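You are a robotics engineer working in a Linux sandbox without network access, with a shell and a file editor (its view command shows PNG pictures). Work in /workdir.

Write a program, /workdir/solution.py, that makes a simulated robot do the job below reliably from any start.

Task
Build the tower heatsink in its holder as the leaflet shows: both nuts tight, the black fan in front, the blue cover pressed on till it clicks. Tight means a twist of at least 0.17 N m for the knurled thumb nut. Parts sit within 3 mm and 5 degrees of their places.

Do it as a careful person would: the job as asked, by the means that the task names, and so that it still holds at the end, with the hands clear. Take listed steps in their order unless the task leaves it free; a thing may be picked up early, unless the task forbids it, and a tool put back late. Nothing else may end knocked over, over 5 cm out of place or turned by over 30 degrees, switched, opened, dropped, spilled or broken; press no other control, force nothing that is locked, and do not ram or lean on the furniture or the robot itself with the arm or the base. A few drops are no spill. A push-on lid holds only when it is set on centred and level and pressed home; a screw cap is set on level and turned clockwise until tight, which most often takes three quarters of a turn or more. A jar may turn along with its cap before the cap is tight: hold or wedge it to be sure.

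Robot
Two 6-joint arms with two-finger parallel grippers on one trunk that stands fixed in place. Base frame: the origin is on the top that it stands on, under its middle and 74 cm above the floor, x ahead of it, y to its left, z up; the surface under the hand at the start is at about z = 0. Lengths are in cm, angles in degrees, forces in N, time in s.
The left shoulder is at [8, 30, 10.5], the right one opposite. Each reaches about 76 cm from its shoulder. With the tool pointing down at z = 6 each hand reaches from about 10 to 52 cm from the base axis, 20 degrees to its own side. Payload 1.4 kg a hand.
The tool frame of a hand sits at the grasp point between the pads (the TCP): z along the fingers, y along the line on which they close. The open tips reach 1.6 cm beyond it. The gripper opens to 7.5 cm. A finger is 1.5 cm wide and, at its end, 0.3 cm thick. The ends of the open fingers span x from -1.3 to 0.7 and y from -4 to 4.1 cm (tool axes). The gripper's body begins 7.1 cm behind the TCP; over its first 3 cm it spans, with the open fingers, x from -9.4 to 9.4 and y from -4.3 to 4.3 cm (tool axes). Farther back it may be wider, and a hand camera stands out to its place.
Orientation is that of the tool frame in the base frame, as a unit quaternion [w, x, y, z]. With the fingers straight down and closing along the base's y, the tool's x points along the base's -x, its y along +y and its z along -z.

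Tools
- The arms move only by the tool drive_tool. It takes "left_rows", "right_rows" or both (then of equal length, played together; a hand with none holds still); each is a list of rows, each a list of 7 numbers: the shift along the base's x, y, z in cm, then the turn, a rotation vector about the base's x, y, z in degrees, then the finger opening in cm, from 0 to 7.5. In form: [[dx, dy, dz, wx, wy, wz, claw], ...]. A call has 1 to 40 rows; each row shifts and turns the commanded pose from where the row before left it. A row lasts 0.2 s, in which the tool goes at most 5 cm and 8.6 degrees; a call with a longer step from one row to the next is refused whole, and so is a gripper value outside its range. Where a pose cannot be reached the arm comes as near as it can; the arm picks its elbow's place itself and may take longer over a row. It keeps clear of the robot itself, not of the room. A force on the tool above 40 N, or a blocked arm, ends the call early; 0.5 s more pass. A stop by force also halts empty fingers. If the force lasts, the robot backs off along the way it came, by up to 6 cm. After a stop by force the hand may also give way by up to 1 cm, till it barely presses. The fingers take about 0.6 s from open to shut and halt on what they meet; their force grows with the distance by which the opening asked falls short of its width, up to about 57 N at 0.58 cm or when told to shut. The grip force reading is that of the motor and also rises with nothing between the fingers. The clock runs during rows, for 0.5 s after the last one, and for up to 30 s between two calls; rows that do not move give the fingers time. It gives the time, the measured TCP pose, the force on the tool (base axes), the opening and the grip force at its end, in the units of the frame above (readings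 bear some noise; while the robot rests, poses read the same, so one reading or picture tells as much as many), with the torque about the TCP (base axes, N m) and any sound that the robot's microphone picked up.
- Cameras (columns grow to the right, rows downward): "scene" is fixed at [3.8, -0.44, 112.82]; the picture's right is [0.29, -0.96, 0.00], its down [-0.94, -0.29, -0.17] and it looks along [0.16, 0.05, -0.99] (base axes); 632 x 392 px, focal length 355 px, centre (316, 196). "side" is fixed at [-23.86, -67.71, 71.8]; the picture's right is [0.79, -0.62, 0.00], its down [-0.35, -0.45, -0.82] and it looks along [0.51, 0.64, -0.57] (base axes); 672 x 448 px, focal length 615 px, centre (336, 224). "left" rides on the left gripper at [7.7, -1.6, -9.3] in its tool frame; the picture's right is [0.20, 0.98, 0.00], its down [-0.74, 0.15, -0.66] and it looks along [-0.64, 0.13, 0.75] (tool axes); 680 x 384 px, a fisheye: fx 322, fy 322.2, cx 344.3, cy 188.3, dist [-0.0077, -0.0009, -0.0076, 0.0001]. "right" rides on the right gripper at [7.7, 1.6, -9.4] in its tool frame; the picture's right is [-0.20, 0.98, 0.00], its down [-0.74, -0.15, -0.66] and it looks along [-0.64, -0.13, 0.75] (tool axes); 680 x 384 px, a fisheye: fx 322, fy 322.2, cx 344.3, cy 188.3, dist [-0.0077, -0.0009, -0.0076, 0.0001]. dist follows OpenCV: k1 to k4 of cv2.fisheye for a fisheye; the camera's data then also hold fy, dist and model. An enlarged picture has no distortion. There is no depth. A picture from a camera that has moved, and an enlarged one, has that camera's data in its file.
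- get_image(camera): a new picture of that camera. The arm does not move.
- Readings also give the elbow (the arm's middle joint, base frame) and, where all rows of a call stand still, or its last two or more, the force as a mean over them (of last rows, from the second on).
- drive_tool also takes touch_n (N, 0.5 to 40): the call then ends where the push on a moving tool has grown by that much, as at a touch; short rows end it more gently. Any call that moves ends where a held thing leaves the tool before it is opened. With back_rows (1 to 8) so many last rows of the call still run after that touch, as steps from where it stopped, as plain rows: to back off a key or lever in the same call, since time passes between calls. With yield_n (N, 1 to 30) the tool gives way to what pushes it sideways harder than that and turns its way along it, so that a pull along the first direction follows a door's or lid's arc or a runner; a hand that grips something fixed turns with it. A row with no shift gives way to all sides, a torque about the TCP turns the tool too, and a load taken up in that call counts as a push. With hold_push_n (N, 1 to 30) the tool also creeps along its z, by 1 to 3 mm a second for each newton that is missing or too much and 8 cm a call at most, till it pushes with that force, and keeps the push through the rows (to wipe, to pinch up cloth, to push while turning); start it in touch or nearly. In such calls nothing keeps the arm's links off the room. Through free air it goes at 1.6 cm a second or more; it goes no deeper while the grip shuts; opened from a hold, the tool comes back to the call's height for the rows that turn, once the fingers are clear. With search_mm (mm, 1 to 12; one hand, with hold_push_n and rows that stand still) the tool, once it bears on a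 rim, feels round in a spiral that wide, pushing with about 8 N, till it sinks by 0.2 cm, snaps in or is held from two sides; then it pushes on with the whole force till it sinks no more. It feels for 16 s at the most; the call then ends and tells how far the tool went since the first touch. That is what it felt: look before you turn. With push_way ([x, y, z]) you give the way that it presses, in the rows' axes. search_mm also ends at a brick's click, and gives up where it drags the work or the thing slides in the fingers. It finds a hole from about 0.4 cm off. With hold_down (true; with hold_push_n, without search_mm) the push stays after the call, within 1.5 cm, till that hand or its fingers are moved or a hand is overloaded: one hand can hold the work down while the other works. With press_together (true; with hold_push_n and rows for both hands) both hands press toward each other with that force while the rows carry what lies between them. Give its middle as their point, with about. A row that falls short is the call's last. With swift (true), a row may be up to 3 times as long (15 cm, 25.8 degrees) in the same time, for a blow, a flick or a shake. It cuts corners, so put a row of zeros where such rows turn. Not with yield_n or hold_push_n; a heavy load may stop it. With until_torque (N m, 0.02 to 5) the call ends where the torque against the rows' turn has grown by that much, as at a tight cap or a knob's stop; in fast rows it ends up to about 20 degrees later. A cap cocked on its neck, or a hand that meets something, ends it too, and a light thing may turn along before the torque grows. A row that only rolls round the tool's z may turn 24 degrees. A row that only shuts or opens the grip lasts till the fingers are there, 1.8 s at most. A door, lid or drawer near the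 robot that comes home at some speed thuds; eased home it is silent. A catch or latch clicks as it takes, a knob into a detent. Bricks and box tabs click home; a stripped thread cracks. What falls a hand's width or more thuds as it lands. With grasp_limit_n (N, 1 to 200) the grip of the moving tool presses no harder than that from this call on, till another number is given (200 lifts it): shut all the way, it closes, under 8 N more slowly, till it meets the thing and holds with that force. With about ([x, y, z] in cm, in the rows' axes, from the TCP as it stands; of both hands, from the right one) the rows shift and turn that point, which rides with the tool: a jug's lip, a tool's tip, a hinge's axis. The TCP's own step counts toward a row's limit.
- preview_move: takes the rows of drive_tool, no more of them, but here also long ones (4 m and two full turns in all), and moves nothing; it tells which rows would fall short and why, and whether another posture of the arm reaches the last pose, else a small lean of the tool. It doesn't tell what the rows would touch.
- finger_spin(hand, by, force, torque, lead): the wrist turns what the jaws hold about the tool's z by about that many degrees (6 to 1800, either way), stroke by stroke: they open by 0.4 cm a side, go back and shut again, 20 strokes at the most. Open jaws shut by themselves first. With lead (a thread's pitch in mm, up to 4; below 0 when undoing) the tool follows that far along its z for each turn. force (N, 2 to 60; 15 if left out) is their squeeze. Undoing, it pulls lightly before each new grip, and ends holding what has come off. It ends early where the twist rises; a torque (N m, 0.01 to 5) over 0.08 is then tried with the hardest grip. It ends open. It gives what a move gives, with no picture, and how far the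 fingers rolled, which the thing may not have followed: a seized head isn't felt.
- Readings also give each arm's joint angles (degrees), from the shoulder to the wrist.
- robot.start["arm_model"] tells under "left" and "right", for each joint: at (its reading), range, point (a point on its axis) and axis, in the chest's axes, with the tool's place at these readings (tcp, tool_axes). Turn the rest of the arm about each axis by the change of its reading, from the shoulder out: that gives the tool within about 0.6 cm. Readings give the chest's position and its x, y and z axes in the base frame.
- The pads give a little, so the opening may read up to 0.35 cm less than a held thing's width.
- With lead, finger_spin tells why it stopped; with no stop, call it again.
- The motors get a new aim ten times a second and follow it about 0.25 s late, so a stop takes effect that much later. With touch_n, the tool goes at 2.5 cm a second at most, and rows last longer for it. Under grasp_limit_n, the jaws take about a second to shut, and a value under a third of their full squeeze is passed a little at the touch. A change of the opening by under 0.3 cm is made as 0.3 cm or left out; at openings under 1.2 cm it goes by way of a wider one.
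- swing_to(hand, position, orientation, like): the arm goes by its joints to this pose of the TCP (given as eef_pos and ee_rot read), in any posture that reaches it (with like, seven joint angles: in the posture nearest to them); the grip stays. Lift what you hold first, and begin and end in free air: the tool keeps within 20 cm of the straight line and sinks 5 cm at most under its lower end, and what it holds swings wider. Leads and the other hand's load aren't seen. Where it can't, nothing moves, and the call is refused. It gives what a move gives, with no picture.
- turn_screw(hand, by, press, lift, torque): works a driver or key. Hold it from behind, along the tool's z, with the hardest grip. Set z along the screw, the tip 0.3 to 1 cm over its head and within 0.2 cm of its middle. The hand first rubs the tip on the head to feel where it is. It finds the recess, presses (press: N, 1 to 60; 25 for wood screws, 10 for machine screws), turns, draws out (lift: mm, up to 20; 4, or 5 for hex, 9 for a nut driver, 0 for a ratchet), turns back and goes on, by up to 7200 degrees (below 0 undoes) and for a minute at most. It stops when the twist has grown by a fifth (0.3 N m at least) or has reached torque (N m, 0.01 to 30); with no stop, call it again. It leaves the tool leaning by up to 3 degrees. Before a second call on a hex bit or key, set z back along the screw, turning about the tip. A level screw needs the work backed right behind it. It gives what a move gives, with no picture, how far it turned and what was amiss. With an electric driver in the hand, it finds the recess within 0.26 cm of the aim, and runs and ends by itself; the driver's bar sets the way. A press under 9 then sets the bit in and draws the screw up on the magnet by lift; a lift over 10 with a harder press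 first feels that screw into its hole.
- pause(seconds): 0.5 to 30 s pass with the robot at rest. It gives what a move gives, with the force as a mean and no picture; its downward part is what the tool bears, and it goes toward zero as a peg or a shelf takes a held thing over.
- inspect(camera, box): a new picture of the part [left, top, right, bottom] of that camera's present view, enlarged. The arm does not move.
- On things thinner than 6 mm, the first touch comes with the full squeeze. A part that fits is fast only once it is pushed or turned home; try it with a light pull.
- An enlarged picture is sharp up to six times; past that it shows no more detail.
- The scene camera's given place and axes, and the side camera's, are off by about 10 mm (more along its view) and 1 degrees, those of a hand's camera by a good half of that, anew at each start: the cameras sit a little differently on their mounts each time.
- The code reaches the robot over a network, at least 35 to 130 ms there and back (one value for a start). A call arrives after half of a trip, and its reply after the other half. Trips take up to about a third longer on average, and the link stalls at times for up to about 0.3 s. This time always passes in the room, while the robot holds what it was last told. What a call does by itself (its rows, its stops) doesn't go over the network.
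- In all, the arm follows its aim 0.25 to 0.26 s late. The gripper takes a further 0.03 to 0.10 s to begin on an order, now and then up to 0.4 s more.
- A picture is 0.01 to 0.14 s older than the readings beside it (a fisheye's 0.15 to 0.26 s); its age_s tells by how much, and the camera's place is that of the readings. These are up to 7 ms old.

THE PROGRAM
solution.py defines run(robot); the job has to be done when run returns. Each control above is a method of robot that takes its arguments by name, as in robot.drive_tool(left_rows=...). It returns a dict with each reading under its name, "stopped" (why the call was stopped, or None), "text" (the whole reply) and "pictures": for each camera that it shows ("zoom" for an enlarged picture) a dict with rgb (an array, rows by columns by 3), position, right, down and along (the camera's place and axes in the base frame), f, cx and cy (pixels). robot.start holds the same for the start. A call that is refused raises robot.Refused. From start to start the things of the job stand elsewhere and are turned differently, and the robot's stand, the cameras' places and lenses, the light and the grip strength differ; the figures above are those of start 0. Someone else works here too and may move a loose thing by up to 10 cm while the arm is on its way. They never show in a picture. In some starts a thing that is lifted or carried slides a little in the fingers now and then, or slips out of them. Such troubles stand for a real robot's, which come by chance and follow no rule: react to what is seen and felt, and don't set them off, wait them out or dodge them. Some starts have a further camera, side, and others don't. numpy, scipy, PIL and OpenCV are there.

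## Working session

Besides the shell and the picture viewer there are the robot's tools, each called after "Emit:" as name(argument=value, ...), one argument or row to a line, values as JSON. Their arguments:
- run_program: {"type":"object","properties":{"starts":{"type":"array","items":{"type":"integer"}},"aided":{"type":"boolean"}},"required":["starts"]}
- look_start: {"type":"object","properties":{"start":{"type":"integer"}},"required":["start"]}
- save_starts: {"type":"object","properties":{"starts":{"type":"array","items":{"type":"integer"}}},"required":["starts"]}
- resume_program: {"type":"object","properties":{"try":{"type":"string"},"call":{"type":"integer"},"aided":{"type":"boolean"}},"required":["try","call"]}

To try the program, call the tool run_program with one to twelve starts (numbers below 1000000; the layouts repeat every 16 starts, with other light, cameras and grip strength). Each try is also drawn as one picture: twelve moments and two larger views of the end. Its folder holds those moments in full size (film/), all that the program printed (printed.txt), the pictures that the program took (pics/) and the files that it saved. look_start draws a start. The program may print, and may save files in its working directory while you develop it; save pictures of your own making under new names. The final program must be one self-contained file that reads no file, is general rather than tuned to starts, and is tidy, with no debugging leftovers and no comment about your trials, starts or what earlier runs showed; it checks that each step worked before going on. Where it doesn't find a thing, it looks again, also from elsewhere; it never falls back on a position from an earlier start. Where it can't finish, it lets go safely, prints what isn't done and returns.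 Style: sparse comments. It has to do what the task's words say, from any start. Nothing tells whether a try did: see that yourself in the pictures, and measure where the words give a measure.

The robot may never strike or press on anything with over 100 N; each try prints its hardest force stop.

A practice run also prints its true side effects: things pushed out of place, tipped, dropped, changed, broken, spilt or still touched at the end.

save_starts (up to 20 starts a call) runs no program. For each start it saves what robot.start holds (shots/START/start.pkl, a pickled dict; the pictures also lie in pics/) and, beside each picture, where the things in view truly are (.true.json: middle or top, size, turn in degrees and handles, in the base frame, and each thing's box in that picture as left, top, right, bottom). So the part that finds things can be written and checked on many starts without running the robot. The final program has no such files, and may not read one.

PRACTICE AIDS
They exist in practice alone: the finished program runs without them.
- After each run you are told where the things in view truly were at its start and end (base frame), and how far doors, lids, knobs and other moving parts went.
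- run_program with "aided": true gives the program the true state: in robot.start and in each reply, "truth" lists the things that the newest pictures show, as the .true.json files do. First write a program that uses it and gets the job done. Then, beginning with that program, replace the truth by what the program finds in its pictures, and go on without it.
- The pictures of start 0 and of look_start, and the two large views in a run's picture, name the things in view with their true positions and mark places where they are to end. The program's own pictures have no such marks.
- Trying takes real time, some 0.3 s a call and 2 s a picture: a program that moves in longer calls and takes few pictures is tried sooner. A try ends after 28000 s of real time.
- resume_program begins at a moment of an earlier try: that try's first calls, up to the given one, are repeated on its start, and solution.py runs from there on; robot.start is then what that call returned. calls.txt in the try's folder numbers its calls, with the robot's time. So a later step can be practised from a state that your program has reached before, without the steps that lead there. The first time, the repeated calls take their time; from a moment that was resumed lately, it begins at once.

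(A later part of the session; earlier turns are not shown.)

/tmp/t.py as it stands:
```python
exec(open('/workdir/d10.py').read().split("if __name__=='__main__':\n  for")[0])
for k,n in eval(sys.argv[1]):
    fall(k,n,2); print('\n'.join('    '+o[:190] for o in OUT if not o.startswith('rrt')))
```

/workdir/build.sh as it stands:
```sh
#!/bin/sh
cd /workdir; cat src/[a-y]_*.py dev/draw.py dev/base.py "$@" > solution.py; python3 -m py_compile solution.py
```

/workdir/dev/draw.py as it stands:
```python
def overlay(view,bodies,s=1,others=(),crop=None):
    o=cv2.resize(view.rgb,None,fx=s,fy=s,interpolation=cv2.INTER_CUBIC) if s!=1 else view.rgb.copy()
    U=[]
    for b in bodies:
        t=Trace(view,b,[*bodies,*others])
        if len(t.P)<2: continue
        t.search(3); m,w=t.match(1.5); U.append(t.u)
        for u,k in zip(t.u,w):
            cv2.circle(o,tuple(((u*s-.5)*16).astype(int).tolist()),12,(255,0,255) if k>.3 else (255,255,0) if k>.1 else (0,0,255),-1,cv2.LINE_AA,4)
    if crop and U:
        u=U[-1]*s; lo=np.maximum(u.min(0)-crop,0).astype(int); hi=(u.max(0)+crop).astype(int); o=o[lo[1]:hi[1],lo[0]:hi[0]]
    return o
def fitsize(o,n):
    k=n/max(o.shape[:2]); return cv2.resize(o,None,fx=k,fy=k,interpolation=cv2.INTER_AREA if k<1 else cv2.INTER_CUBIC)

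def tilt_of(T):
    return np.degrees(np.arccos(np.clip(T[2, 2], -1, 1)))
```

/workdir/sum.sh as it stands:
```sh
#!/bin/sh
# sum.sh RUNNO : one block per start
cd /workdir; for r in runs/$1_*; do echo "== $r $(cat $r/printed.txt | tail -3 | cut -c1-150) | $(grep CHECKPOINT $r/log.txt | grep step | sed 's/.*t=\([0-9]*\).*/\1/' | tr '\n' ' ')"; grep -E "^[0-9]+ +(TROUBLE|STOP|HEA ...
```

```bash
cd /workdir; cat src/h_bench*; cat final.py
```

```text
# ---------------------------------------------------------------- the bench and what stands on it

PARKED = np.r_[-90.0, FOLDED, 90, 0]
BENCH = (6, -70), (74, 58)
# Spans in x, from the holder, and in z.
BACK_WALL, SHELF = ((34.5, 60), (0, 90)), ((19, 60), (39, 90))
LOOSE = ("cover", "base", "nut", "pack", "bar", "black fan", "white fan")
SURE, FIXED = 0.1, 0.38
ASTRAY = spread((0.35, 0.35, 0.3, 1, 1, 1))
SEEN_FROM_AFAR, LEANING = spread((0.6, 0.6, 0, 0, 0, 2)), spread((0.5, 0.5, 0.7, 9, 9, 4))


def make_robot_stand(margin):
    s = Shape(2.0)
    s.rod((0, 0, 0), (0, 0, 3.3), 4.1 + 0.4 * margin)
    s.rod((0, 0, 3), (0, 0, 8), 3.8)
    s.rod((0, 0, 5), (-16, 0, 58), 2.6)
    for side in SIDES:
        s.box((2.3, 8.6 + 0.3 * margin), (side * (22.1 - 0.7 * margin), side * 40), (0, 1.2))
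        s.rod((6, side * 30, 0), (6, side * 30, 13 + margin), 4.5 + margin)
    return s.done()


class Bench:
    """Knows where things are, and finds them again."""

    def __init__(self, robot):
        self.robot = robot
        self.top = Body(make_block((-60, 90), (-90, 90), (-9, -0.5)), np.eye(4))
        self.things, self.built, self.walls = [], [], [self.top]
        self.stand = Body(make_robot_stand(3), np.eye(4))
        self.arms = self.left, self.right = [Arm(robot, side, self.obstacles, self.stand) for side in ("left", "right")]
        self.left.other, self.right.other = self.right, self.left
        self.scene_fix, self.table = np.eye(4), None

    def obstacles(self):
        return [*self.things, *self.built, *self.walls, self.stand]

    def screen_off(self, view, arms):
        """Marks what the robot itself hides in a view."""
        own = [(make_robot_stand(0), self.stand.T), *((arm.outline(), np.eye(4)) for arm in arms)]
        view.screens = view.screens + [(shape, inv(view.camera.T) @ T) for shape, T in own]
        return view

    def named(self, name):
        return [b for b in self.things if b.name == name]

    def add(self, name, body, doubt=SEEN_FROM_AFAR):
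        body.name, body.kind, body.tried = name, getattr(body, "kind", KINDS[name]), []
        body.expect(body.T, doubt)
        self.things.append(body)
        return body

    def park(self, arm):
        if norm(arm.q - PARKED) > 10:
            arm.swing(PARKED)

    def overview(self, low=BENCH[0], high=BENCH[1]):
        wide = View(self.robot.get_image(camera="scene")["pictures"]["scene"])
        views = [wide]
        for x, y in tiles(low, high, 45):
            middle = carry(inv(self.scene_fix), (x, y, 0))
            half = np.minimum(wide.pixels(middle) * 26 * wide.size / wide.size[1], wide.size / 2)
            u = np.clip(wide.project(middle), half, wide.size - half)
            box = [int(v) for v in (*(u - half), *(u + half))]
            views.append(View(self.robot.inspect(camera="scene", box=box)["pictures"]["zoom"]))
        view = from_above(views, np.subtract(low, 6), np.add(high, 6))
        view.camera.expect(self.scene_fix @ view.told)
        return self.screen_off(view, self.arms)

    def stand_back(self):
        for arm in self.arms:
            arm.line(tool_at(arm.T[:3, 3] + [-1, 0, 8], yaw_of(arm.T @ tool_at((0, 0, 0))), 22), 2)
            folded = np.r_[arm.q[0], PARKED[1:]]
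            if arm.follow(np.vstack([arm.between(arm.aim, folded, 3.8), arm.between(folded, PARKED, 3.8)])):
                raise Trouble(f"the {arm.side} arm can't get out of the view")

    def find_fixtures(self, view):
        """Tells whether the holder, the leaflet behind it and the rack are in sight; cartons may stand to the sides."""
        self.table, self.things = table_hue(view), []
        for holder in search(view, [KINDS["holder"]], *BENCH, self.table):
            self.add("holder", holder, ON_TABLE)
            for name, low, high in (("leaflet", (8, -25), (35, 25)), ("carton", (-5, 35), (24, 64)),
                                    ("carton", (-5, -64), (24, -35))):
                for body in sweep(view, KINDS[name], holder.T[:2, 3] + low, holder.T[:2, 3] + high, self.table):
                    self.add(name, body, ON_TABLE)
        racks = search(view, [KINDS["rack"]], *BENCH, self.table, self.things, 3)
        for rack in racks:
            pipes = carry(rack.T, lattice((-RACK_PITCH, RACK_PITCH), (-1.5, 1.5), RACK_PLATE + 2 * PIPE_R, 3))
            rack.score += view.sample(paint(view, "copper", self.table), view.project(pipes)).mean()
        if racks:
            self.add("rack", max(racks, key=lambda b: b.score), ON_TABLE)
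        return all(self.named(name) for name in ("holder", "leaflet", "rack"))

    def survey(self):
        view = next(filter(self.find_fixtures, (self.overview() for _ in range(3))), None)
        if not view:
            raise Lost("the holder, the leaflet or the rack isn't in sight")
        for name in LOOSE:
            kind = KINDS[name]
            for body in search(view, [kind], *BENCH, self.table, self.things, kind.count):
                if body.score > kind.least + SURE:
                    self.add(name, body, ON_TABLE)
        note('survey', *['%s %.2f' % (b.name, b.score) for b in self.things])
        view.camera.expect(view.told, spread((0.3, 0.3, 2, 0.7, 0.7, 0.1)))
        fit([view], self.things, 0.5)
        self.scene_fix = view.camera.T @ inv(view.told)
        for body in self.things:
            body.expect(body.T, SEEN_FROM_AFAR)
        (self.holder,) = self.named("holder")
        self.holder.expect(self.holder.T)
        self.things.remove(self.holder)
        self.built.append(self.holder)
        for x, z in (BACK_WALL, SHELF):
            self.walls.append(Body(make_block(x, (-90, 90), z), flat(self.holder.T[0, 3], 0)))
        for rack in self.named("rack"):
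            for x in (-RACK_PITCH, 0, RACK_PITCH):
                self.add("pipe", Body(SHAPES["pipe"], rack.T @ pose((x, 0, RACK_PLATE))))

    def viewpoints(self, arm, target, distance, yaws, pitches, lowest=15):
        """Tool poses from which the arm's camera looks at a point, with their postures and how free these are."""
        bearing = np.degrees(np.arctan2(*(target - arm.chain.points[0])[1::-1]))
        T = np.array([tool_at(target, bearing + yaw, pitch) for yaw in yaws for pitch in pitches])
        T = T @ pose(-arm.mount[:3, 3] - distance * arm.mount[:3, 2])
        T[:, 2, 3] = np.maximum(T[:, 2, 3], lowest)
        q, room = arm.solve(T)
        free = np.minimum(arm.clearance(q), room / 2)
        return T[free > 2.5], q[free > 2.5]

    def calibrate(self, arm):
        """Teaches an arm its errors from views of the holder that differ as much as they can."""
        mounted, good, target = arm.fit_mount(), 0, carry(self.holder.T, (0, 0, 1))
        yaws, pitches = range(-60, 61, 15), range(-15, 40, 10)
        q = np.vstack([self.viewpoints(arm, target, far, yaws, pitches)[1] for far in (22, 30)])
        apart = np.full(len(q), np.inf)
        for k in range(min(len(q), 10)):
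            goal = q[apart.argmax() if k else norm(q - q.mean(0)).argmin()]
            apart = np.minimum(apart, norm(q - goal))
            arm.swing(goal)
            mounted = mounted or arm.fit_mount()
            good += mounted and self.fix(arm, arm.look()) > FIXED
            if good == 5:
                return
        if good < 3:
            raise Trouble(f"the {arm.side} camera doesn't make out the holder")

    def fix(self, arm, views):
        """Places a hand's camera by the holder and what is built in it; returns the agreement."""
        camera, others, middle = views[0].camera, self.built + self.things, carry(self.holder.T, 3 * Z)
        A = lever(middle - camera.T[:3, 3])
        blur = np.sqrt(np.trace(A[:3] @ camera.doubt @ A[:3].T))
        if blur > 0.45:
            found = hunt(views[0], KINDS["holder"], self.holder.T, 2 * blur + 1, self.table)
            if not found:
                snap('nofix', views, self.built)
                return 0.0
            camera.T = self.holder.T @ inv(found[0].T) @ camera.T
            fit(views, self.built, 1.0, self.things)
        fit(views, self.built, 0.3, self.things)
        share = agreement(views, self.holder, others)
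        # The lines may have caught on the wrong edges, and the arm may have learnt from such a fit before.
        for _ in range(3):
            first = copy.copy(camera)
            camera.expect(first.T, inv(A) @ ASTRAY @ inv(A).T)
            better = fit_widely(views, self.holder, camera, others) > max(share + 0.04, 0.4)
            if not better or norm(carry(camera.T @ inv(first.T), middle) - middle) < 0.15:
                vars(camera).update(vars(first))
                break
            note('REFIX', share, agreement(views, self.holder, others), carry(camera.T @ inv(first.T), middle) - middle)
            arm.doubt += 0.03 * np.diag(ERRORS ** 2)
            vars(camera).update(vars(arm.camera()), T=camera.T)
            fit(views, self.built, 0.1, self.things)
            share = agreement(views, self.holder, others)
        note('fix', arm.side, blur, share, gap(camera.T, camera.prior))
        snap('fix', views, self.built)
        if share > FIXED:
            arm.learn(camera)
            self.stand.T = pose([*self.right.errors[9:11], 0])
        return share

    def find(self, name, shunned=()):
        """Looks for one more thing of a kind: from above, then all over the bench with the hands' cameras."""
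        kind, known = KINDS[name], [*self.things, *self.built, *shunned]
        beneath = [b for b in known if b.name not in ("leaflet", "carton")
                   and not any({KINDS[b.name].colour, kind.colour} <= colours for colours in ALIKE)]

        def views():
            yield self.overview(), *BENCH
            for arm in self.arms:
                self.park(arm)
            yield self.overview(), *BENCH
            for arm, rows in ((self.right, (-35, -15)), (self.left, (25, 5))):
                for point in [np.array([x, y, 0]) for y in rows for x in (52, 33, 14)]:
                    q = self.viewpoints(arm, point, 30, range(-45, 46, 15), range(-20, 41, 10))[1]
                    if len(q):
                        self.park(arm.other)
                        arm.swing(q[norm(q - q.mean(0)).argmin()])
                        yield self.screen_off(arm.look()[0], [arm.other]), point[:2] - 16, point[:2] + 16

        doubted = []
        for k, (view, low, high) in enumerate(views()):
            passed = len(doubted)
            for _ in range(3):
                others = known + doubted[passed:]
                found = search(view, RESTS[name], low, high, self.table, others, 1, beneath)
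                if k == 1 and not found and not any(b.score > kind.least + SURE for b in doubted):
                    # A part that leans on something may be known by its colour alone.
                    places = blots(view, kind, low, high, self.table, [b for b in others if b not in beneath])
                    found = [Body(kind.shape, T) for T, _ in itertools.islice(places, 1)]
                note('find', name, *[(b.score, b.T[:2, 3]) for b in found])
                if not found:
                    break
                self.examine(self.add(name, found[0]))
                if found[0].score > kind.least + 2 * SURE:
                    return found[0]
                doubted.append(self.things.pop())
            if k and any(b.score > kind.least + SURE for b in doubted):
                break
        if not any(b.score > kind.least - SURE for b in doubted):
            raise Lost(f"the {name} is nowhere to be seen")
        return self.add(name, max(doubted, key=lambda b: b.score))

    def find_again(self, body, elsewhere=False):
        self.things.remove(body)
        found = self.find(body.name, [body] * elsewhere)
        self.things[self.things.index(found)] = body
        vars(body).update(vars(found), tried=body.tried)

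    def around(self, body, reach=22):
        return [b for b in self.things + self.built if b is not body and norm(b.T[:3, 3] - body.T[:3, 3]) < reach]

    def look_round(self, body):
        """Wide and enlarged views of a part from two sides, if a hand's camera gets near it."""
        views, enlarged = [], []
        for far in (22, 30, 38):
            arm, T, q = max(((a, *self.viewpoints(a, body.middle(), far, range(-90, 91, 15), range(-30, far + 9, 10)))
                             for a in self.arms), key=lambda v: len(v[1]))
            if len(q) > 1:
                eyes = (T @ arm.mount)[:, :3, 3]
                first = eyes[:, 2].argmax()
                self.park(arm.other)
                for k in (first, abs(norm(eyes - eyes[first]) - 16).argmin()):
                    arm.swing(q[k])
                    shots = arm.look()
                    arm.zoom(shots, body.corners())
                    views, enlarged = views + shots[:1], enlarged + shots[1:]
                views[0].camera.doubt = None
                break
        return views, enlarged

    def guesses(self, views, body, kinds, others):
        """Poses, with their scores, that a part may have near where it is thought to lie."""
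        place, found = flat(*body.middle()[:2], body.floor() * (body.floor() < 1)), []
        radius = 1.5 + 0.2 * norm(body.shape.high - body.shape.low)
        for kind in kinds:
            yaws = range(0, max(kind.period, 1), 90) if kind in RESTS[body.name] else [0]
            for best in hunt(views[0], kind, place @ kind.rest, radius, self.table, None, others)[:2]:
                for yaw in yaws:
                    guess = copy.copy(best)
                    guess.expect(swivelled(best.T, best.middle(), yaw * Z), kind.doubt)
                    found += [self.try_out(views, guess, others)]
        found.sort(key=lambda b: -b.score)
        leaders = [b for k, b in enumerate(found) if k < 2 or all(b.kind is not c.kind for c in found[:k])]
        for guess in map(copy.copy, leaders[:6]):
            guess.expect(guess.T, guess.round_middle(LEANING))
            found += [self.try_out(views, guess, others, widely=True)]
        return found

    def examine(self, body):
        """Looks closely at how a part lies that may have fallen over or may lean on something."""
        (views, enlarged), others, found = self.look_round(body), self.around(body), []

        @functools.cache
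        def shares(guess):
            for view in views:
                view.camera.T = view.camera.prior
            fit(views, [guess], 0.5, others)
            fit(views + enlarged, [guess], 0.3, others)
            return closely(enlarged, guess, others)

        if not views:
            return
        for kinds in (RESTS[body.name], KINDS[body.name].propped()):
            found += self.guesses(views, body, kinds, others)
            body.score = max((b.score for b in found), default=0)
            note('examine', body.name, *['%d:%.2f' % (tilt_of(b.T), b.score) for b in sorted(found, key=lambda b: -b.score)[:8]])
            if body.score > 0.35:
                best = max((b for b in found if b.score > body.score - 0.1), key=lambda b: b.score + np.mean(shares(b)))
                body.score = np.clip(body.score, min(shares(best)), max(shares(best)) + 0.25)
                note('fine', best.score, shares(best), tilt_of(best.T))
            if body.score > KINDS[body.name].least + 2 * SURE or body.name == "nut":
                break
        if body.score > 0.35:
            twins = turned_fans(best) if "fan" in body.name else [best]
            body.expect(max(twins, key=lambda b: np.mean(shares(b))).T, SEEN_FROM_AFAR)
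            body.kind = nearest_rest(body)
            note('chosen', RESTS[body.name].index(body.kind), turn_of(body.T), [np.mean(shares(b)).round(2) for b in twins], truly(self, body))
        snap('examine', views + enlarged, [body], others)

    def try_out(self, views, guess, others, widely=False):
        for view in views:
            view.camera.T = view.camera.prior
        if widely:
            fit_widely(views, guess, guess, others, 0.5)
        else:
            fit(views, [guess], 0.5, others)
        skin = carry(guess.T, guess.shape.skin)[None]
        inside = sum((b.gaps(skin, np.zeros(skin.shape[1])) < -0.08).mean() for b in others)
        guess.score = rating(views, guess, self.table, others) - 0.04 * widely - inside
        return guess

    def study(self, arm, body):
        """Measures a loose thing from where the hand stands; tells whether it is there."""
        views, kind, others = arm.look(), body.kind, self.around(body)
        turns = len(kind.yaws) > 1
        found = hunt(views[0], kind, body.T, 1.6, self.table, (-8, 0, 8) if turns else None, others)[:1]
        score = found[0].score if found else 0
        if kind.count and score < 0.7:
            # One view doesn't tell the ends of a fallen part apart.
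            yaws = None if kind is KINDS[body.name] else range(-40, 41, 8)
            found = [b for b in hunt(views[0], kind, body.T, 11, self.table, yaws, others)
                     if b.score > max(score + 0.05, 0.5) and not any(overlap(b, c) for c in others)] or found
        note('study', body.name, score, *[x for b in found for x in (b.score, gap(b.T, body.T))])
        coloured = found and found[0].score > 0.42
        if coloured and norm(gap(found[0].T, body.T) * [1, 1, 1, 0, 0, 0.2]) > 2:
            body.expect(found[0].T, kind.doubt)
        elif not turns:
            body.expect(body.T, kind.doubt / 25)
        if coloured:
            body.T = found[0].T
        fit(views, [body], 0.3, others)
        # In glare the colour may be missing, but then the lines have to agree all the better.
        if not coloured and agreement(views, body, others) < 0.6:
            body.T = body.prior
            snap('lost', views, [body], others)
            return False
        snap('study', views, [body], others)
        arm.learn(views[0].camera)
        seen = arm.T @ arm.mount @ inv(views[0].camera.T) @ body.T
        body.expect(nudge(body.prior, gap(seen, body.prior) * [1, 1, 0, 0, 0, 1]), SEEN_FROM_AFAR)
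        return True
import re,glob,py_compile
out=[]
for f in sorted(glob.glob('/workdir/src/[a-y]_*.py')):
    for l in open(f).read().splitlines():
        if re.match(r'\s*(note|snap|keep)\(',l) or l.endswith('# dev'): continue
        out.append(l)
s='\n'.join(out)+'\n'
s=re.sub(r'\n+(# -{20,})',r'\n\n\n\1',s)
open('/workdir/solution.py','w').write(s); py_compile.compile('/workdir/solution.py',doraise=True)
print(len(out),'lines; longest',max(map(len,out)))
for i,l in enumerate(s.splitlines()):
    if len(l)>120: print(i+1,len(l))
```

```bash
cd /workdir; ./build.sh dev/t.py; tail -5 solution.py
```

```text
    if not ts: return 'unseen'
    t=min(ts,key=lambda t:norm(t['centre']-H-c))
    return 'TRUE %s yaw %s tilt %s | mine %s %.1f %.1f'%(t['centre']-H,t['yaw'],t['tilt'],c,wrap(yaw_of(T)-90,180),tilt_of(T))
DUMP=True
def nm(s): return next((k for k,v in SHAPES.items() if v is s),None) or round(2*(s.lines[:,1].max(initial=0)-FINGER[-1,4]),1)
```

Emit:
run_program(
  starts=[72,73,74,75,76,77],
)

```text
start 72: the program ran to its end; ended at 1509 s after 700 calls; force stops 0; side effects: none; picture: runs/073_start72/film.png
truly, at the start (base frame, cm): copper base block middle [24.1, 18.0, 1.6], turned -114.0 degrees; looped heat pipe middle [40.6, 18.5, 7.0], turned -90.0 degrees; looped heat pipe middle [44.4, 18.5, 7.0], turned -90.0 degrees; looped heat pipe middle [48.4, 18.5, 7.0], turned -90.0 degrees; clamp bar middle [46.6, 28.1, 0.9], turned -85.0 degrees; fin pack middle [22.0, -28.4, 1.0], turned 88.0 degrees; fin pack middle [19.3, -12.2, 1.0], turned -75.0 degrees; fin pack middle [35.7, -25.9, 1.0], turned 80.0 degrees; fin pack middle [34.5, -38.5, 1.0], turned -155.0 degrees; slide-on fan middle [43.7, -26.7, 4.2], turned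 -76.0 degrees; slide-on fan middle [50.7, -39.4, 4.2], turned -101.0 degrees; knurled thumb nut middle [25.3, 1.3, 0.7], turned -65.0 degrees; knurled thumb nut middle [41.1, -0.3, 0.7], turned -12.0 degrees; top cover middle [41.5, 6.7, 0.7], turned -140.0 degrees; carton middle [48.0, 43.5, 4.5], turned 0.0 degrees; tower heatsink leaflet middle [61.8, -9.8, 13.3], turned -91.0 degrees
truly, at the end (base frame, cm): copper base block middle [37.0, -10.5, 2.4], turned -91.0 degrees; looped heat pipe middle [38.5, -10.5, 7.6], turned -90.0 degrees; looped heat pipe middle [37.0, -10.5, 7.6], turned -90.0 degrees; looped heat pipe middle [35.5, -10.5, 7.6], turned -90.0 degrees; clamp bar middle [37.0, -10.5, 3.1], turned 89.0 degrees; fin pack middle [37.0, -10.5, 9.8], turned 90.0 degrees; fin pack middle [37.0, -10.5, 7.8], turned -90.0 degrees; fin pack middle [37.0, -10.5, 5.8], turned 90.0 degrees; fin pack middle [37.0, -10.5, 11.8], turned -90.0 degrees; slide-on fan middle [33.7, -10.5, 8.9], turned -90.0 degrees; slide-on fan middle [40.3, -10.5, 8.9], turned 90.0 degrees; knurled thumb nut middle [41.2, -10.6, 3.7], turned -65.0 degrees; knurled thumb nut middle [32.8, -10.4, 3.7], turned 148.0 degrees; top cover middle [37.0, -10.5, 13.5], turned -90.0 degrees; carton middle [48.0, -59.5, 4.5], turned 0.0 degrees; carton middle [48.0, 43.5, 4.5], turned 0.0 degrees
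The heatsink is built.

start 73: the program ran to its end; ended at 1577 s after 769 calls; force stops 0; side effects: none; picture: runs/073_start73/film.png
truly, at the start (base frame, cm): copper base block middle [27.1, 18.7, 1.6], turned 75.0 degrees; looped heat pipe middle [40.6, 18.5, 7.0], turned -90.0 degrees; looped heat pipe middle [44.4, 18.5, 7.0], turned -90.0 degrees; looped heat pipe middle [48.4, 18.5, 7.0], turned -90.0 degrees; clamp bar middle [15.1, -8.2, 0.9], turned 147.0 degrees; fin pack middle [19.9, -20.7, 1.0], turned -85.0 degrees; fin pack middle [21.7, -37.4, 1.0], turned -6.0 degrees; fin pack middle [30.2, -25.3, 1.0], turned 20.0 degrees; fin pack middle [33.2, -35.9, 1.0], turned -107.0 degrees; slide-on fan middle [48.4, -18.9, 4.2], turned -104.0 degrees; slide-on fan middle [44.7, -31.8, 4.2], turned -33.0 degrees; knurled thumb nut middle [25.5, 1.0, 0.7], turned 124.0 degrees; knurled thumb nut middle [32.6, 1.4, 0.7], turned -85.0 degrees; top cover middle [46.5, 3.9, 0.7], turned -63.0 degrees; carton middle [48.0, 43.5, 4.5], turned 0.0 degrees; carton middle [48.0, -59.5, 4.5], turned 0.0 degrees
truly, at the end (base frame, cm): copper base block middle [37.0, -10.5, 2.4], turned 89.0 degrees; looped heat pipe middle [38.5, -10.5, 7.6], turned -90.0 degrees; looped heat pipe middle [37.0, -10.5, 7.6], turned -90.0 degrees; looped heat pipe middle [35.5, -10.5, 7.6], turned -90.0 degrees; clamp bar middle [37.1, -10.5, 3.1], turned 89.0 degrees; fin pack middle [37.0, -10.5, 7.8], turned -90.0 degrees; fin pack middle [37.0, -10.5, 11.8], turned -90.0 degrees; fin pack middle [37.0, -10.5, 5.8], turned 90.0 degrees; fin pack middle [37.0, -10.5, 9.8], turned -90.0 degrees; slide-on fan middle [33.7, -10.5, 8.9], turned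 -90.0 degrees; slide-on fan middle [40.3, -10.6, 8.9], turned 90.0 degrees; knurled thumb nut middle [41.2, -10.6, 3.7], turned 134.0 degrees; knurled thumb nut middle [32.8, -10.4, 3.7], turned -94.0 degrees; top cover middle [37.0, -10.5, 13.5], turned -90.0 degrees; carton middle [48.0, -59.5, 4.5], turned 0.0 degrees; carton middle [48.0, 43.5, 4.5], turned 0.0 degrees
The heatsink is built.

start 74: the program ran to its end; ended at 1514 s after 738 calls; force stops 0; side effects: none; picture: runs/073_start74/film.png
truly, at the start (base frame, cm): copper base block middle [22.4, -11.0, 1.6], turned -38.0 degrees; looped heat pipe middle [40.6, 18.5, 7.0], turned -90.0 degrees; looped heat pipe middle [44.4, 18.5, 7.0], turned -90.0 degrees; looped heat pipe middle [48.4, 18.5, 7.0], turned -90.0 degrees; clamp bar middle [13.3, 0.4, 0.9], turned -178.0 degrees; fin pack middle [20.4, -24.6, 1.0], turned 170.0 degrees; fin pack middle [23.8, -35.3, 1.0], turned -1.0 degrees; fin pack middle [55.1, -37.8, 1.0], turned 106.0 degrees; fin pack middle [36.2, -43.7, 1.0], turned -71.0 degrees; slide-on fan middle [42.8, -25.7, 4.2], turned 176.0 degrees; slide-on fan middle [46.6, -37.7, 4.2], turned -108.0 degrees; knurled thumb nut middle [20.4, -0.1, 0.7], turned -86.0 degrees; knurled thumb nut middle [40.6, 2.3, 0.7], turned 70.0 degrees; top cover middle [48.3, -1.9, 0.7], turned -78.0 degrees; carton middle [48.0, 43.5, 4.5], turned 0.0 degrees; tower heatsink leaflet middle [62.6, -9.0, 13.3], turned -90.0 degrees
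truly, at the end (base frame, cm): copper base block middle [37.0, -10.5, 2.4], turned -91.0 degrees; looped heat pipe middle [38.5, -10.5, 7.6], turned -90.0 degrees; looped heat pipe middle [37.0, -10.5, 7.6], turned -90.0 degrees; looped heat pipe middle [35.5, -10.5, 7.6], turned -90.0 degrees; clamp bar middle [37.1, -10.5, 3.1], turned 90.0 degrees; fin pack middle [37.0, -10.5, 5.8], turned -90.0 degrees; fin pack middle [37.0, -10.5, 7.8], turned 90.0 degrees; fin pack middle [37.0, -10.5, 9.8], turned -90.0 degrees; fin pack middle [37.0, -10.5, 11.8], turned 90.0 degrees; slide-on fan middle [33.7, -10.5, 8.9], turned -90.0 degrees; slide-on fan middle [40.3, -10.5, 8.9], turned 90.0 degrees; knurled thumb nut middle [41.2, -10.6, 3.7], turned -87.0 degrees; knurled thumb nut middle [32.8, -10.5, 3.7], turned 68.0 degrees; top cover middle [37.0, -10.5, 13.5], turned -90.0 degrees; carton middle [48.0, -59.5, 4.5], turned 0.0 degrees; carton middle [48.0, 43.5, 4.5], turned 0.0 degrees
The heatsink is built.

start 75: the program ran to its end; ended at 1520 s after 741 calls; force stops 0; side effects: none; picture: runs/073_start75/film.png
truly, at the start (base frame, cm): copper base block middle [26.8, 19.5, 1.6], turned -121.0 degrees; looped heat pipe middle [40.6, 18.5, 7.0], turned -90.0 degrees; looped heat pipe middle [44.4, 18.5, 7.0], turned -90.0 degrees; looped heat pipe middle [48.4, 18.5, 7.0], turned -90.0 degrees; clamp bar middle [58.4, 25.6, 0.9], turned 130.0 degrees; fin pack middle [16.9, -27.7, 1.0], turned 17.0 degrees; fin pack middle [20.5, -6.6, 1.0], turned 42.0 degrees; fin pack middle [29.0, -24.7, 1.0], turned 92.0 degrees; fin pack middle [30.6, -39.0, 1.0], turned -97.0 degrees; slide-on fan middle [43.7, -24.0, 4.2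], turned -88.0 degrees; slide-on fan middle [51.8, -36.5, 4.2], turned 3.0 degrees; knurled thumb nut middle [17.6, 1.2, 0.7], turned -97.0 degrees; knurled thumb nut middle [29.6, 3.2, 0.7], turned 108.0 degrees; top cover middle [42.1, 4.1, 0.7], turned -116.0 degrees; carton middle [48.0, 43.5, 4.5], turned 0.0 degrees; tower heatsink leaflet middle [61.2, -6.0, 13.3], turned -92.0 degrees
truly, at the end (base frame, cm): copper base block middle [37.0, -10.5, 2.4], turned 89.0 degrees; looped heat pipe middle [38.5, -10.5, 7.6], turned -90.0 degrees; looped heat pipe middle [37.0, -10.5, 7.6], turned -90.0 degrees; looped heat pipe middle [35.5, -10.5, 7.6], turned -90.0 degrees; clamp bar middle [37.0, -10.5, 3.1], turned -91.0 degrees; fin pack middle [37.0, -10.4, 9.8], turned 90.0 degrees; fin pack middle [37.0, -10.4, 7.8], turned 90.0 degrees; fin pack middle [37.0, -10.5, 5.8], turned 90.0 degrees; fin pack middle [37.0, -10.4, 11.8], turned 90.0 degrees; slide-on fan middle [33.6, -10.5, 8.9], turned -90.0 degrees; slide-on fan middle [40.3, -10.5, 8.9], turned 90.0 degrees; knurled thumb nut middle [41.2, -10.6, 3.7], turned -102.0 degrees; knurled thumb nut middle [32.8, -10.4, 3.7], turned 102.0 degrees; top cover middle [37.0, -10.5, 13.5], turned -90.0 degrees; carton middle [48.0, -59.5, 4.5], turned 0.0 degrees; carton middle [48.0, 43.5, 4.5], turned 0.0 degrees
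The heatsink is built.

start 76: the program ran to its end; ended at 1678 s after 764 calls; force stops 0; side effects: none; picture: runs/073_start76/film.png
truly, at the start (base frame, cm): copper base block middle [22.4, -8.2, 1.6], turned -16.0 degrees; looped heat pipe middle [40.6, 18.5, 7.0], turned -90.0 degrees; looped heat pipe middle [44.4, 18.5, 7.0], turned -90.0 degrees; looped heat pipe middle [48.4, 18.5, 7.0], turned -90.0 degrees; clamp bar middle [23.4, 13.6, 0.9], turned -64.0 degrees; fin pack middle [20.1, -21.6, 1.0], turned 2.0 degrees; fin pack middle [26.3, -41.6, 1.0], turned 58.0 degrees; fin pack middle [34.5, -24.6, 1.0], turned 163.0 degrees; fin pack middle [37.5, -35.2, 1.0], turned 45.0 degrees; slide-on fan middle [46.4, -23.9, 4.2], turned -92.0 degrees; slide-on fan middle [49.1, -43.9, 4.2], turned -70.0 degrees; knurled thumb nut middle [33.8, 9.8, 0.7], turned -94.0 degrees; knurled thumb nut middle [29.6, 2.9, 0.7], turned -101.0 degrees; top cover middle [43.8, 2.5, 0.7], turned -105.0 degrees; carton middle [48.0, 43.5, 4.5], turned 0.0 degrees; tower heatsink leaflet middle [60.7, -10.0, 13.3], turned -89.0 degrees
truly, at the end (base frame, cm): copper base block middle [37.0, -10.5, 2.4], turned -91.0 degrees; looped heat pipe middle [35.5, -10.5, 7.6], turned -90.0 degrees; clamp bar middle [37.1, -10.5, 3.1], turned -90.0 degrees; fin pack middle [37.0, -10.5, 7.8], turned 90.0 degrees; fin pack middle [37.0, -10.5, 11.8], turned 90.0 degrees; fin pack middle [37.0, -10.5, 5.8], turned -90.0 degrees; fin pack middle [37.0, -10.5, 9.8], turned 90.0 degrees; slide-on fan middle [33.6, -10.5, 8.9], turned -90.0 degrees; slide-on fan middle [40.3, -10.6, 8.9], turned 90.0 degrees; knurled thumb nut middle [41.2,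 -10.6, 3.7], turned 124.0 degrees; knurled thumb nut middle [32.8, -10.5, 3.7], turned -119.0 degrees; top cover middle [37.0, -10.5, 13.5], turned -90.0 degrees; carton middle [48.0, -59.5, 4.5], turned 0.0 degrees; carton middle [48.0, 43.5, 4.5], turned 0.0 degrees
The heatsink is built.

start 77: the program ran to its end; ended at 1595 s after 735 calls; force stops 0; side effects: none; picture: runs/073_start77/film.png
truly, at the start (base frame, cm): copper base block middle [13.0, 6.9, 1.6], turned 51.0 degrees; looped heat pipe middle [40.6, 18.5, 7.0], turned -90.0 degrees; looped heat pipe middle [44.4, 18.5, 7.0], turned -90.0 degrees; looped heat pipe middle [48.4, 18.5, 7.0], turned -90.0 degrees; clamp bar middle [19.8, 26.7, 0.9], turned -16.0 degrees; fin pack middle [38.7, -36.6, 1.0], turned 166.0 degrees; fin pack middle [19.7, -14.0, 1.0], turned 95.0 degrees; fin pack middle [31.8, -23.5, 1.0], turned -38.0 degrees; fin pack middle [20.2, -31.5, 1.0], turned -119.0 degrees; slide-on fan middle [45.9, -26.0, 4.2], turned -105.0 degrees; slide-on fan middle [52.5, -41.8, 4.2], turned 122.0 degrees; knurled thumb nut middle [16.1, -0.6, 0.7], turned -104.0 degrees; knurled thumb nut middle [28.8, 5.8, 0.7], turned -100.0 degrees; top cover middle [41.7, 2.5, 0.7], turned -97.0 degrees; carton middle [48.0, 43.5, 4.5], turned 0.0 degrees; tower heatsink leaflet middle [62.0, -11.7, 13.3], turned -90.0 degrees
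truly, at the end (base frame, cm): copper base block middle [37.0, -10.5, 2.4], turned 89.0 degrees; looped heat pipe middle [38.5, -10.5, 7.6], turned -90.0 degrees; looped heat pipe middle [37.0, -10.5, 7.6], turned -90.0 degrees; looped heat pipe middle [35.5, -10.5, 7.6], turned -90.0 degrees; clamp bar middle [37.0, -10.5, 3.1], turned -90.0 degrees; fin pack middle [37.0, -10.5, 9.8], turned -90.0 degrees; fin pack middle [37.0, -10.5, 7.8], turned 90.0 degrees; fin pack middle [37.0, -10.5, 5.8], turned 90.0 degrees; fin pack middle [37.0, -10.5, 11.8], turned -90.0 degrees; slide-on fan middle [33.6, -10.5, 8.9], turned -90.0 degrees; slide-on fan middle [40.3, -10.4, 8.9], turned 90.0 degrees; knurled thumb nut middle [41.2, -10.5, 3.7], turned -105.0 degrees; knurled thumb nut middle [32.8, -10.4, 3.7], turned -131.0 degrees; top cover middle [37.0, -10.5, 13.5], turned -90.0 degrees; carton middle [48.0, 43.5, 4.5], turned 0.0 degrees
The heatsink is built.
```

```bash
cd /workdir; ./sum.sh 073; grep -h "nut on" runs/073_*/log.txt
```

```text
== runs/073_start72 The heatsink is built. | 88 150 193 242 285 382 733 1047 1091 1139 1178 1221 1330 1437 1486 1504 
698 HEARD snap;

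== runs/073_start73 The heatsink is built. | 95 156 198 239 285 400 761 1099 1145 1188 1230 1314 1392 1458 1548 1572 
644 SLID;767 HEARD snap;

== runs/073_start74 The heatsink is built. | 86 145 191 236 284 346 665 976 1030 1102 1217 1267 1367 1441 1487 1508 
529 TROUBLE the right arm can't reach its goal;533 TROUBLE the right arm is held up;736 HEARD snap;

== runs/073_start75 The heatsink is built. | 87 146 191 244 286 394 722 1042 1095 1141 1224 1275 1344 1408 1496 1514 
551 SLID;715 SLID;739 HEARD snap;

== runs/073_start76 The heatsink is built. | 93 160 202 250 296 381 736 1058 1109 1168 1211 1251 1484 1564 1651 1673 
610 STOP (right hand): the held thing left the tool; the commanded pos;610 TROUBLE the white fan slipped out of the fingers;612 slipped at [20.86 -2.85 3.47];619 find white fan;627 find white fan ((.79), ([20.85, -2.85]));633 find white fan;762 HEARD snap;

== runs/073_start77 The heatsink is built. | 98 155 199 241 290 403 738 1070 1119 1160 1210 1255 1417 1482 1568 1590 
112 SLID;733 HEARD snap;

238 nut on [ 0.06  0.01  0.11 -0.24 -0.74 -0.05] [-0.07  0.    0.5 ]
365 nut on [ 0.05 -0.01 -0.07 -0.2  -0.27  0.1 ] [2.02 0.35 3.46]
270 nut on [ 0.03 -0.07 -0.   -0.15 -0.22 -0.14] [-3.77  1.73  4.66]
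400 nut on [ 0.01 -0.06 -0.   -0.22 -0.29  0.42] [3.37 1.21 5.69]
234 nut on [ 0.06 -0.16  0.05 -0.08 -0.43 -0.1 ] [-3.59  0.6   6.23]
363 nut on [ 0.02 -0.02  0.   -0.02 -0.11 -0.07] [ 1.73  1.11 -0.8 ]
261 nut on [ 0.06  0.01  0.08  0.13 -0.7  -0.04] [-2.8   0.75  5.92]
385 nut on [ 0.01 -0.03 -0.06  0.23  0.09 -0.36] [-3.53 -1.5  -2.66]
237 nut on [-0.   -0.09  0.05 -0.05 -0.25  0.13] [-1.82  0.9   2.58]
375 nut on [-0.06  0.03  0.02 -0.04  0.13  0.07] [3.15 1.03 3.01]
234 nut on [ 0.03 -0.02  0.05 -0.25 -0.3  -0.33] [-2.98 -0.43  5.25]
360 nut on [ 0.03  0.02 -0.02  0.1  -0.34  0.08] [-0.65 -0.65  3.06]
```

View /workdir/runs/073_start76/film.png

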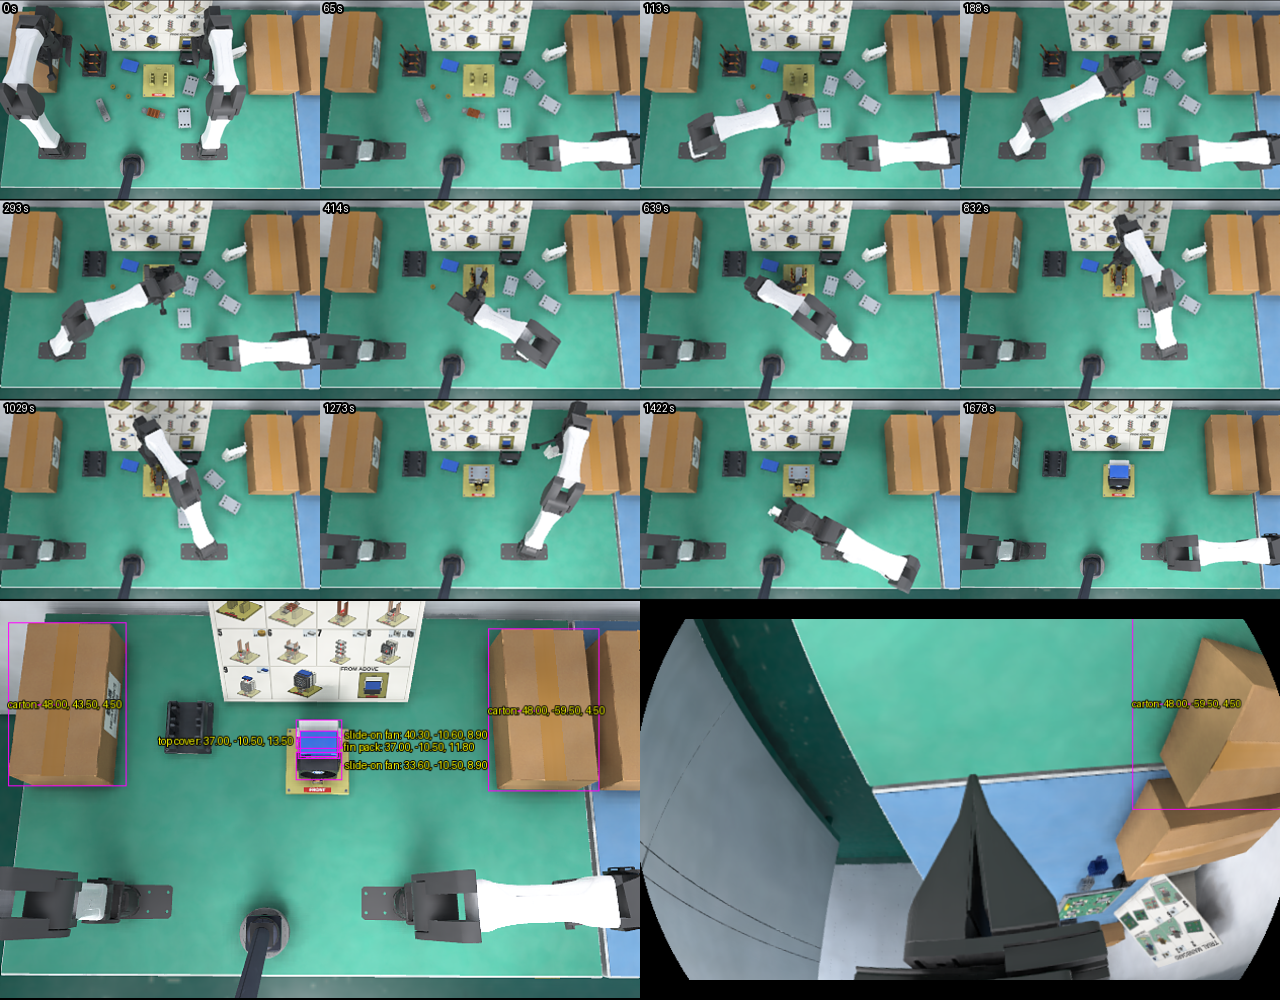

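```bash
cd /workdir; awk '$1>=517 && $1<=545' runs/073_start74/log.txt | cut -c1-230; awk '$1>=524 && $1<=536' runs/073_start74/moves.txt | cut -c1-260
```

```text
521 feed [0.  0.  6.5] [-0.02 -0.07 -0.57  0.02 -0.1  -0.07] [1.06 0.41 0.5 ] 0
522 lower [-0.13 -0.07 -0.05  0.27 -0.35 -0.04] [1.8 0.6 3.1]
526 seated pack 0.69 0.69 [-0.06 -0.02 -0.03  0.12 -0.07  0.03] 
526 CHECKPOINT step09 t=1102 real=1269 cpu=88 rss=309
526 relay pack right 0.77 0 [22.18 -2.73  0.  ] [0. 0. 0.] True 90 10
526 goal 2.60
526 rrt 17 1.22
529 TROUBLE the right arm can't reach its goal
529 relay pack right 0.73 0 [22.18 -2.73  0.  ] [0. 0. 0.] True 90 20
529 goal 2.11
533 TROUBLE the right arm is held up
533 relay pack right 0.46 0 [22.18 -2.73  0.  ] [0. 0. 0.] True 90 10
533 goal 2.60
537 study pack 0.65 0.65 [ 0.09 -0.43  0.   -0.   -0.    0.22]
537 goal 1.35
542 study pack 0.90 0.90 [ 0.24 -0.04  0.   -0.   -0.   -0.2 ]
524 drive t1102 r n5 d[-0.07  0.05  2.22 -0.03 -0.01  0.08] c7.00  -> p[ 37.25 -10.67  12.44] F[-0.03 -0.4  -0.97] M[ 0.01  0.03 -0.01] o7.00 g0  
527 drive t1123 r n38 d[  17.68  -27.04   -4.46    0.6    27.7  -161.53] c7.00  -> p[ 56.06 -37.84   7.99] F[-2.67  0.26 -0.89] M[-0.05 -0.18  0.03] o7.00 g0  
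528 drive t1124 r n2 d[0. 0. 0. 0. 0. 0.] c7.00  -> p[ 56.17 -37.88   8.14] F[-3.51  0.49 -1.58] M[ 0.04 -0.22  0.02] o7.00 g0  
529 drive t1125 r n4 d[-1.2   0.08 -0.17  0.24  3.27 -0.29] c7.00  -> p[ 57.62 -38.33   8.07] F[-1.73  0.08 -1.65] M[-0.1  -0.54 -0.01] o7.00 g0  
530 drive t1128 r n4 d[-2.49  0.69  1.   -8.03  3.27 -0.94] c7.00  -> p[ 53.13 -37.07   9.04] F[ 0.95 -0.35 -0.25] M[-0.04 -0.25  0.  ] o7.00 g0  
531 drive t1129 r n2 d[0. 0. 0. 0. 0. 0.] c7.00  -> p[ 53.03 -37.07   8.9 ] F[-0.6  -0.36  0.05] M[-0.02 -0.23  0.02] o7.00 g0  
532 drive t1130 r n4 d[ 1.89 -0.52  0.16 -1.43 -4.08  1.1 ] c7.00  -> p[ 53.21 -37.51   9.02] F[-1.66  0.3  -0.4 ] M[-0.01 -0.1  -0.03] o7.00 g0  
533 drive t1131 r n5 d[-0.05  0.33  2.94  0.03 -0.02  0.  ] c7.00  -> p[ 56.48 -37.63  11.24] F[-1.4 -0.4 -3.1] M[-0.01 -0.42  0.02] o7.00 g0  ['right hand out of reach, approached as far as the arm can: row 3 (row 3: joint 4 at its end (1 is at the shoulder);
534 drive t1135 r n8 d[-1.64 -0.16 -3.3   9.82  6.24  1.25] c7.00  -> p[ 54.4  -37.92   7.61] F[ 0.18 -0.23 -0.8 ] M[-0.11 -0.39 -0.02] o7.00 g0  
535 drive t1136 r n2 d[0. 0. 0. 0. 0. 0.] c7.00  -> p[ 54.4  -37.92   7.61] F[ 0.59 -0.18 -0.97] M[-0.11 -0.41  0.01] o7.00 g0  
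536 drive t1137 r n2 d[0. 0. 0. 0. 0. 0.] c7.00  -> p[ 54.39 -37.92   7.61] F[ 0.41 -0.24 -0.89] M[-0.09 -0.41 -0.01] o7.00 g0  
```

```bash
cd /workdir; ls runs/073_start74 | head -40; awk '$1>=533 && $1<=533' runs/073_start74/moves.txt; sed -n 1,80p dev/t.py
```

```text
calls.txt
ck_held1.pkl
ck_held10.pkl
ck_held11.pkl
ck_held12.pkl
ck_held13.pkl
ck_held14.pkl
ck_held2.pkl
ck_held3.pkl
ck_held4.pkl
ck_held5.pkl
ck_held6.pkl
ck_held7.pkl
ck_held8.pkl
ck_held9.pkl
ck_step00.pkl
ck_step01.pkl
ck_step02.pkl
ck_step03.pkl
ck_step04.pkl
ck_step05.pkl
ck_step06.pkl
ck_step07.pkl
ck_step08.pkl
ck_step09.pkl
ck_step10.pkl
ck_step11.pkl
ck_step12.pkl
ck_step13.pkl
ck_step14.pkl
ck_step15.pkl
dbg
film
film.png
log.txt
moves.txt
pics
printed.txt
solution.py
533 drive t1131 r n5 d[-0.05  0.33  2.94  0.03 -0.02  0.  ] c7.00  -> p[ 56.48 -37.63  11.24] F[-1.4 -0.4 -3.1] M[-0.01 -0.42  0.02] o7.00 g0  ['right hand out of reach, approached as far as the arm can: row 3 (row 3: joint 4 at its end (1 is at the shoulder); short by 0.8 cm and 0.0 degrees)']
```

```bash
cd /workdir; cat dev/t.py; cat build.sh; ls dev; grep -n "class Spy" -A60 dev/*.py src/z* 2>/dev/null | head -120; sed -n 526,536p runs/073_start74/calls.txt | cut -c1-300
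```

```text
#!/bin/sh
cd /workdir; cat src/[a-y]_*.py dev/draw.py dev/base.py "$@" > solution.py; python3 -m py_compile solution.py
base.py
draw.py
drop.py
dropp.py
park.py
probe.py
r.py
t.py
t2.py
t3.py
t4.py
t5.py
dev/base.py:4:class Spy:
dev/base.py-5-    def __init__(s,r,n=0): s.r=r; s.n=n; s.start=r.start; s.Refused=r.Refused; s.truth={}; s.t=0
dev/base.py-6-    def __getattr__(s,k):
dev/base.py-7-        f=getattr(s.r,k)
dev/base.py-8-        def g(**kw):
dev/base.py-9-            s.n+=1; out=f(**kw); s.t=out.get('t',s.t)
dev/base.py-10-            if out.get('truth'): s.truth=out['truth']
dev/base.py-11-            if k not in('get_image','inspect','preview_move'):
dev/base.py-12-                h='left' if 'left_rows' in kw or kw.get('hand')=='left' else 'right'; rows=np.array(kw.get(h+'_rows',[[0]*7]))
dev/base.py-13-                extra=[l for l in out['text'].split('\n') if any(w in l.lower() for w in('short','search','slid'))]
dev/base.py-14-                if out.get('heard'): LOG.write('%d HEARD %s\n'%(s.n,out['heard'])); extra.append(out['heard'])
dev/base.py-15-                if out.get('stopped') and not kw.get('touch_n') and not kw.get('until_torque'): LOG.write('%d STOP %s\n'%(s.n,out['stopped'][:150]))
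dev/base.py-16-                CALLS.write('%d %s t%.0f %s n%d d%s c%.2f %s -> p%s F%s M%s o%.2f g%.0f %s %s\n'%(s.n,k[:5],s.t,h[0],len(rows),rows[:,:6].sum(0),rows[-1,6],{a:b for a,b in kw.items() if 'rows' not in a} or '',np.array(out[h+'_eef_pos']),np.array(out.get(h+'_mean force',out[h+'_wrist_force'])),np.array(out[h+'_ft_torque']),out[h+'_opening'],out[h+'_finger_force'],out['stopped'] or '',extra or '')); CALLS.flush()
dev/base.py-17-            return out
dev/base.py-18-        return g
dev/base.py-19-CALLS=open('moves.txt','w'); LOG=open('log.txt','w'); SPY=[None]; T0=time.time()
dev/base.py-20-def note(*a):
dev/base.py-21-    line=' '.join('%.2f'%x if isinstance(x,(float,np.floating)) else str(x) for x in a)
dev/base.py-22-    LOG.write('%d %s\n'%(SPY[0].n,line)); LOG.flush(); CALLS.write('# '+line+'\n')
dev/base.py-23-def snap(label,views,bodies,others=()):
dev/base.py-24-    os.makedirs('dbg',exist_ok=True)
dev/base.py-25-    if DUMP: pickle.dump(dict(views=[(dict(v.picture,rgb=cv2.imencode('.jpg',v.rgb,[1,96,cv2.IMWRITE_JPEG_SAMPLING_FACTOR,cv2.IMWRITE_JPEG_SAMPLING_FACTOR_444])[1]),[(nm(s),T) for s,T in v.screens]) for v in views],cam=views[0].camera.T,prior=views[0].camera.prior,doubt=views[0].camera.doubt,bodies=[(nm(b.shape),b.T) for b in bodies],others=[(nm(b.shape),b.T) for b in others],truth=SPY[0].truth),open('dbg/%04d_%s.pkl'%(SPY[0].n,label),'wb'))
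dev/base.py-26-    ims=[overlay(v,bodies,1,others) for v in views]; h=max(i.shape[0] for i in ims)
dev/base.py-27-    cv2.imwrite('dbg/%04d_%s.jpg'%(SPY[0].n,label),np.hstack([np.pad(i,((0,h-i.shape[0]),(0,0),(0,0))) for i in ims])[...,::-1])
dev/base.py-28-class P(pickle.Pickler):
dev/base.py-29-    def persistent_id(s,o):
dev/base.py-30-        if isinstance(o,Spy): return 'robot'
dev/base.py-31-        for k,v in SHAPES.items():
dev/base.py-32-            if o is v: return k
dev/base.py-33-        if isinstance(o,Kind):
dev/base.py-34-            for n,ks in {**{n:[k] for n,k in KINDS.items()},**RESTS}.items():
dev/base.py-35-                for i,k in enumerate(ks):
dev/base.py-36-                    if k is o: return (n,i)
dev/base.py-37-    def reducer_override(s,o):
dev/base.py-38-        if isinstance(o,type) and o.__name__ in globals() and globals()[o.__name__] is o and o.__module__==P.__module__: return (eval,('__import__("builtins").G["%s"]'%o.__name__,))
dev/base.py-39-        return NotImplemented
dev/base.py-40-class U(pickle.Unpickler):
dev/base.py-41-    def persistent_load(s,k): return SPY[0] if k=='robot' else (RESTS.get(k[0]) or [KINDS[k[0]]])[k[1]] if isinstance(k,tuple) else SHAPES[k]
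dev/base.py-42-import builtins; builtins.G=globals()
dev/base.py-43-def keep(job,label):
dev/base.py-44-    P(open('ck_%s.pkl'%label,'wb')).dump((SPY[0].n,job.robot.start,job)); note('CHECKPOINT',label,'t=%.0f real=%.0f cpu=%.0f rss=%d'%(SPY[0].t,time.time()-T0,time.process_time(),__import__('resource').getrusage(0).ru_maxrss/1e3))
dev/base.py-45-def restore(robot,path):
dev/base.py-46-    SPY[0]=Spy(robot); n,start,job=U(open(path,'rb')).load(); SPY[0].n=n; SPY[0].start=start; return job
dev/base.py-47-TRUE={'base':'copper base','pipe':'heat pipe','bar':'clamp bar','nut':'thumb nut','pack':'fin pack','cover':'top cover','black fan':'fan','white fan':'fan'}
dev/base.py-48-def truly(job,body):
dev/base.py-49-    """true centre/yaw/tilt of the nearest such thing, and my estimate, both from the holder"""
dev/base.py-50-    tr=SPY[0].truth
dev/base.py-51-    if not tr or body is None: return ''
dev/base.py-52-    if isinstance(tr,dict): tr=tr.get('things',tr)
dev/base.py-53-    h=job.holder.T; H=np.array([32,-5.5,0] if h[0,3]<34.7 else [37,-10.5,0])
dev/base.py-54-    T=next((a.T@a.grip for a in job.arms if a.held is body),body.T); T=inv(h)@T
dev/base.py-55-    c=carry(T,(body.shape.low+body.shape.high)/2)
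dev/base.py-56-    ts=[t for t in tr if TRUE[body.name] in t['name']]
dev/base.py-57-    if not ts: return 'unseen'
dev/base.py-58-    t=min(ts,key=lambda t:norm(t['centre']-H-c))
dev/base.py-59-    return 'TRUE %s yaw %s tilt %s | mine %s %.1f %.1f'%(t['centre']-H,t['yaw'],t['tilt'],c,wrap(yaw_of(T)-90,180),tilt_of(T))
dev/base.py-60-DUMP=True
dev/base.py-61-def nm(s): return next((k for k,v in SHAPES.items() if v is s),None) or round(2*(s.lines[:,1].max(initial=0)-FINGER[-1,4]),1)
526 1102.2 s inspect
527 1122.6 s drive_tool
528 1123.5 s drive_tool
529 1124.9 s drive_tool
530 1127.7 s drive_tool
531 1128.7 s drive_tool
532 1130.1 s drive_tool
533 1131.3 s drive_tool
534 1134.7 s drive_tool
535 1135.7 s drive_tool
536 1136.7 s drive_tool
```

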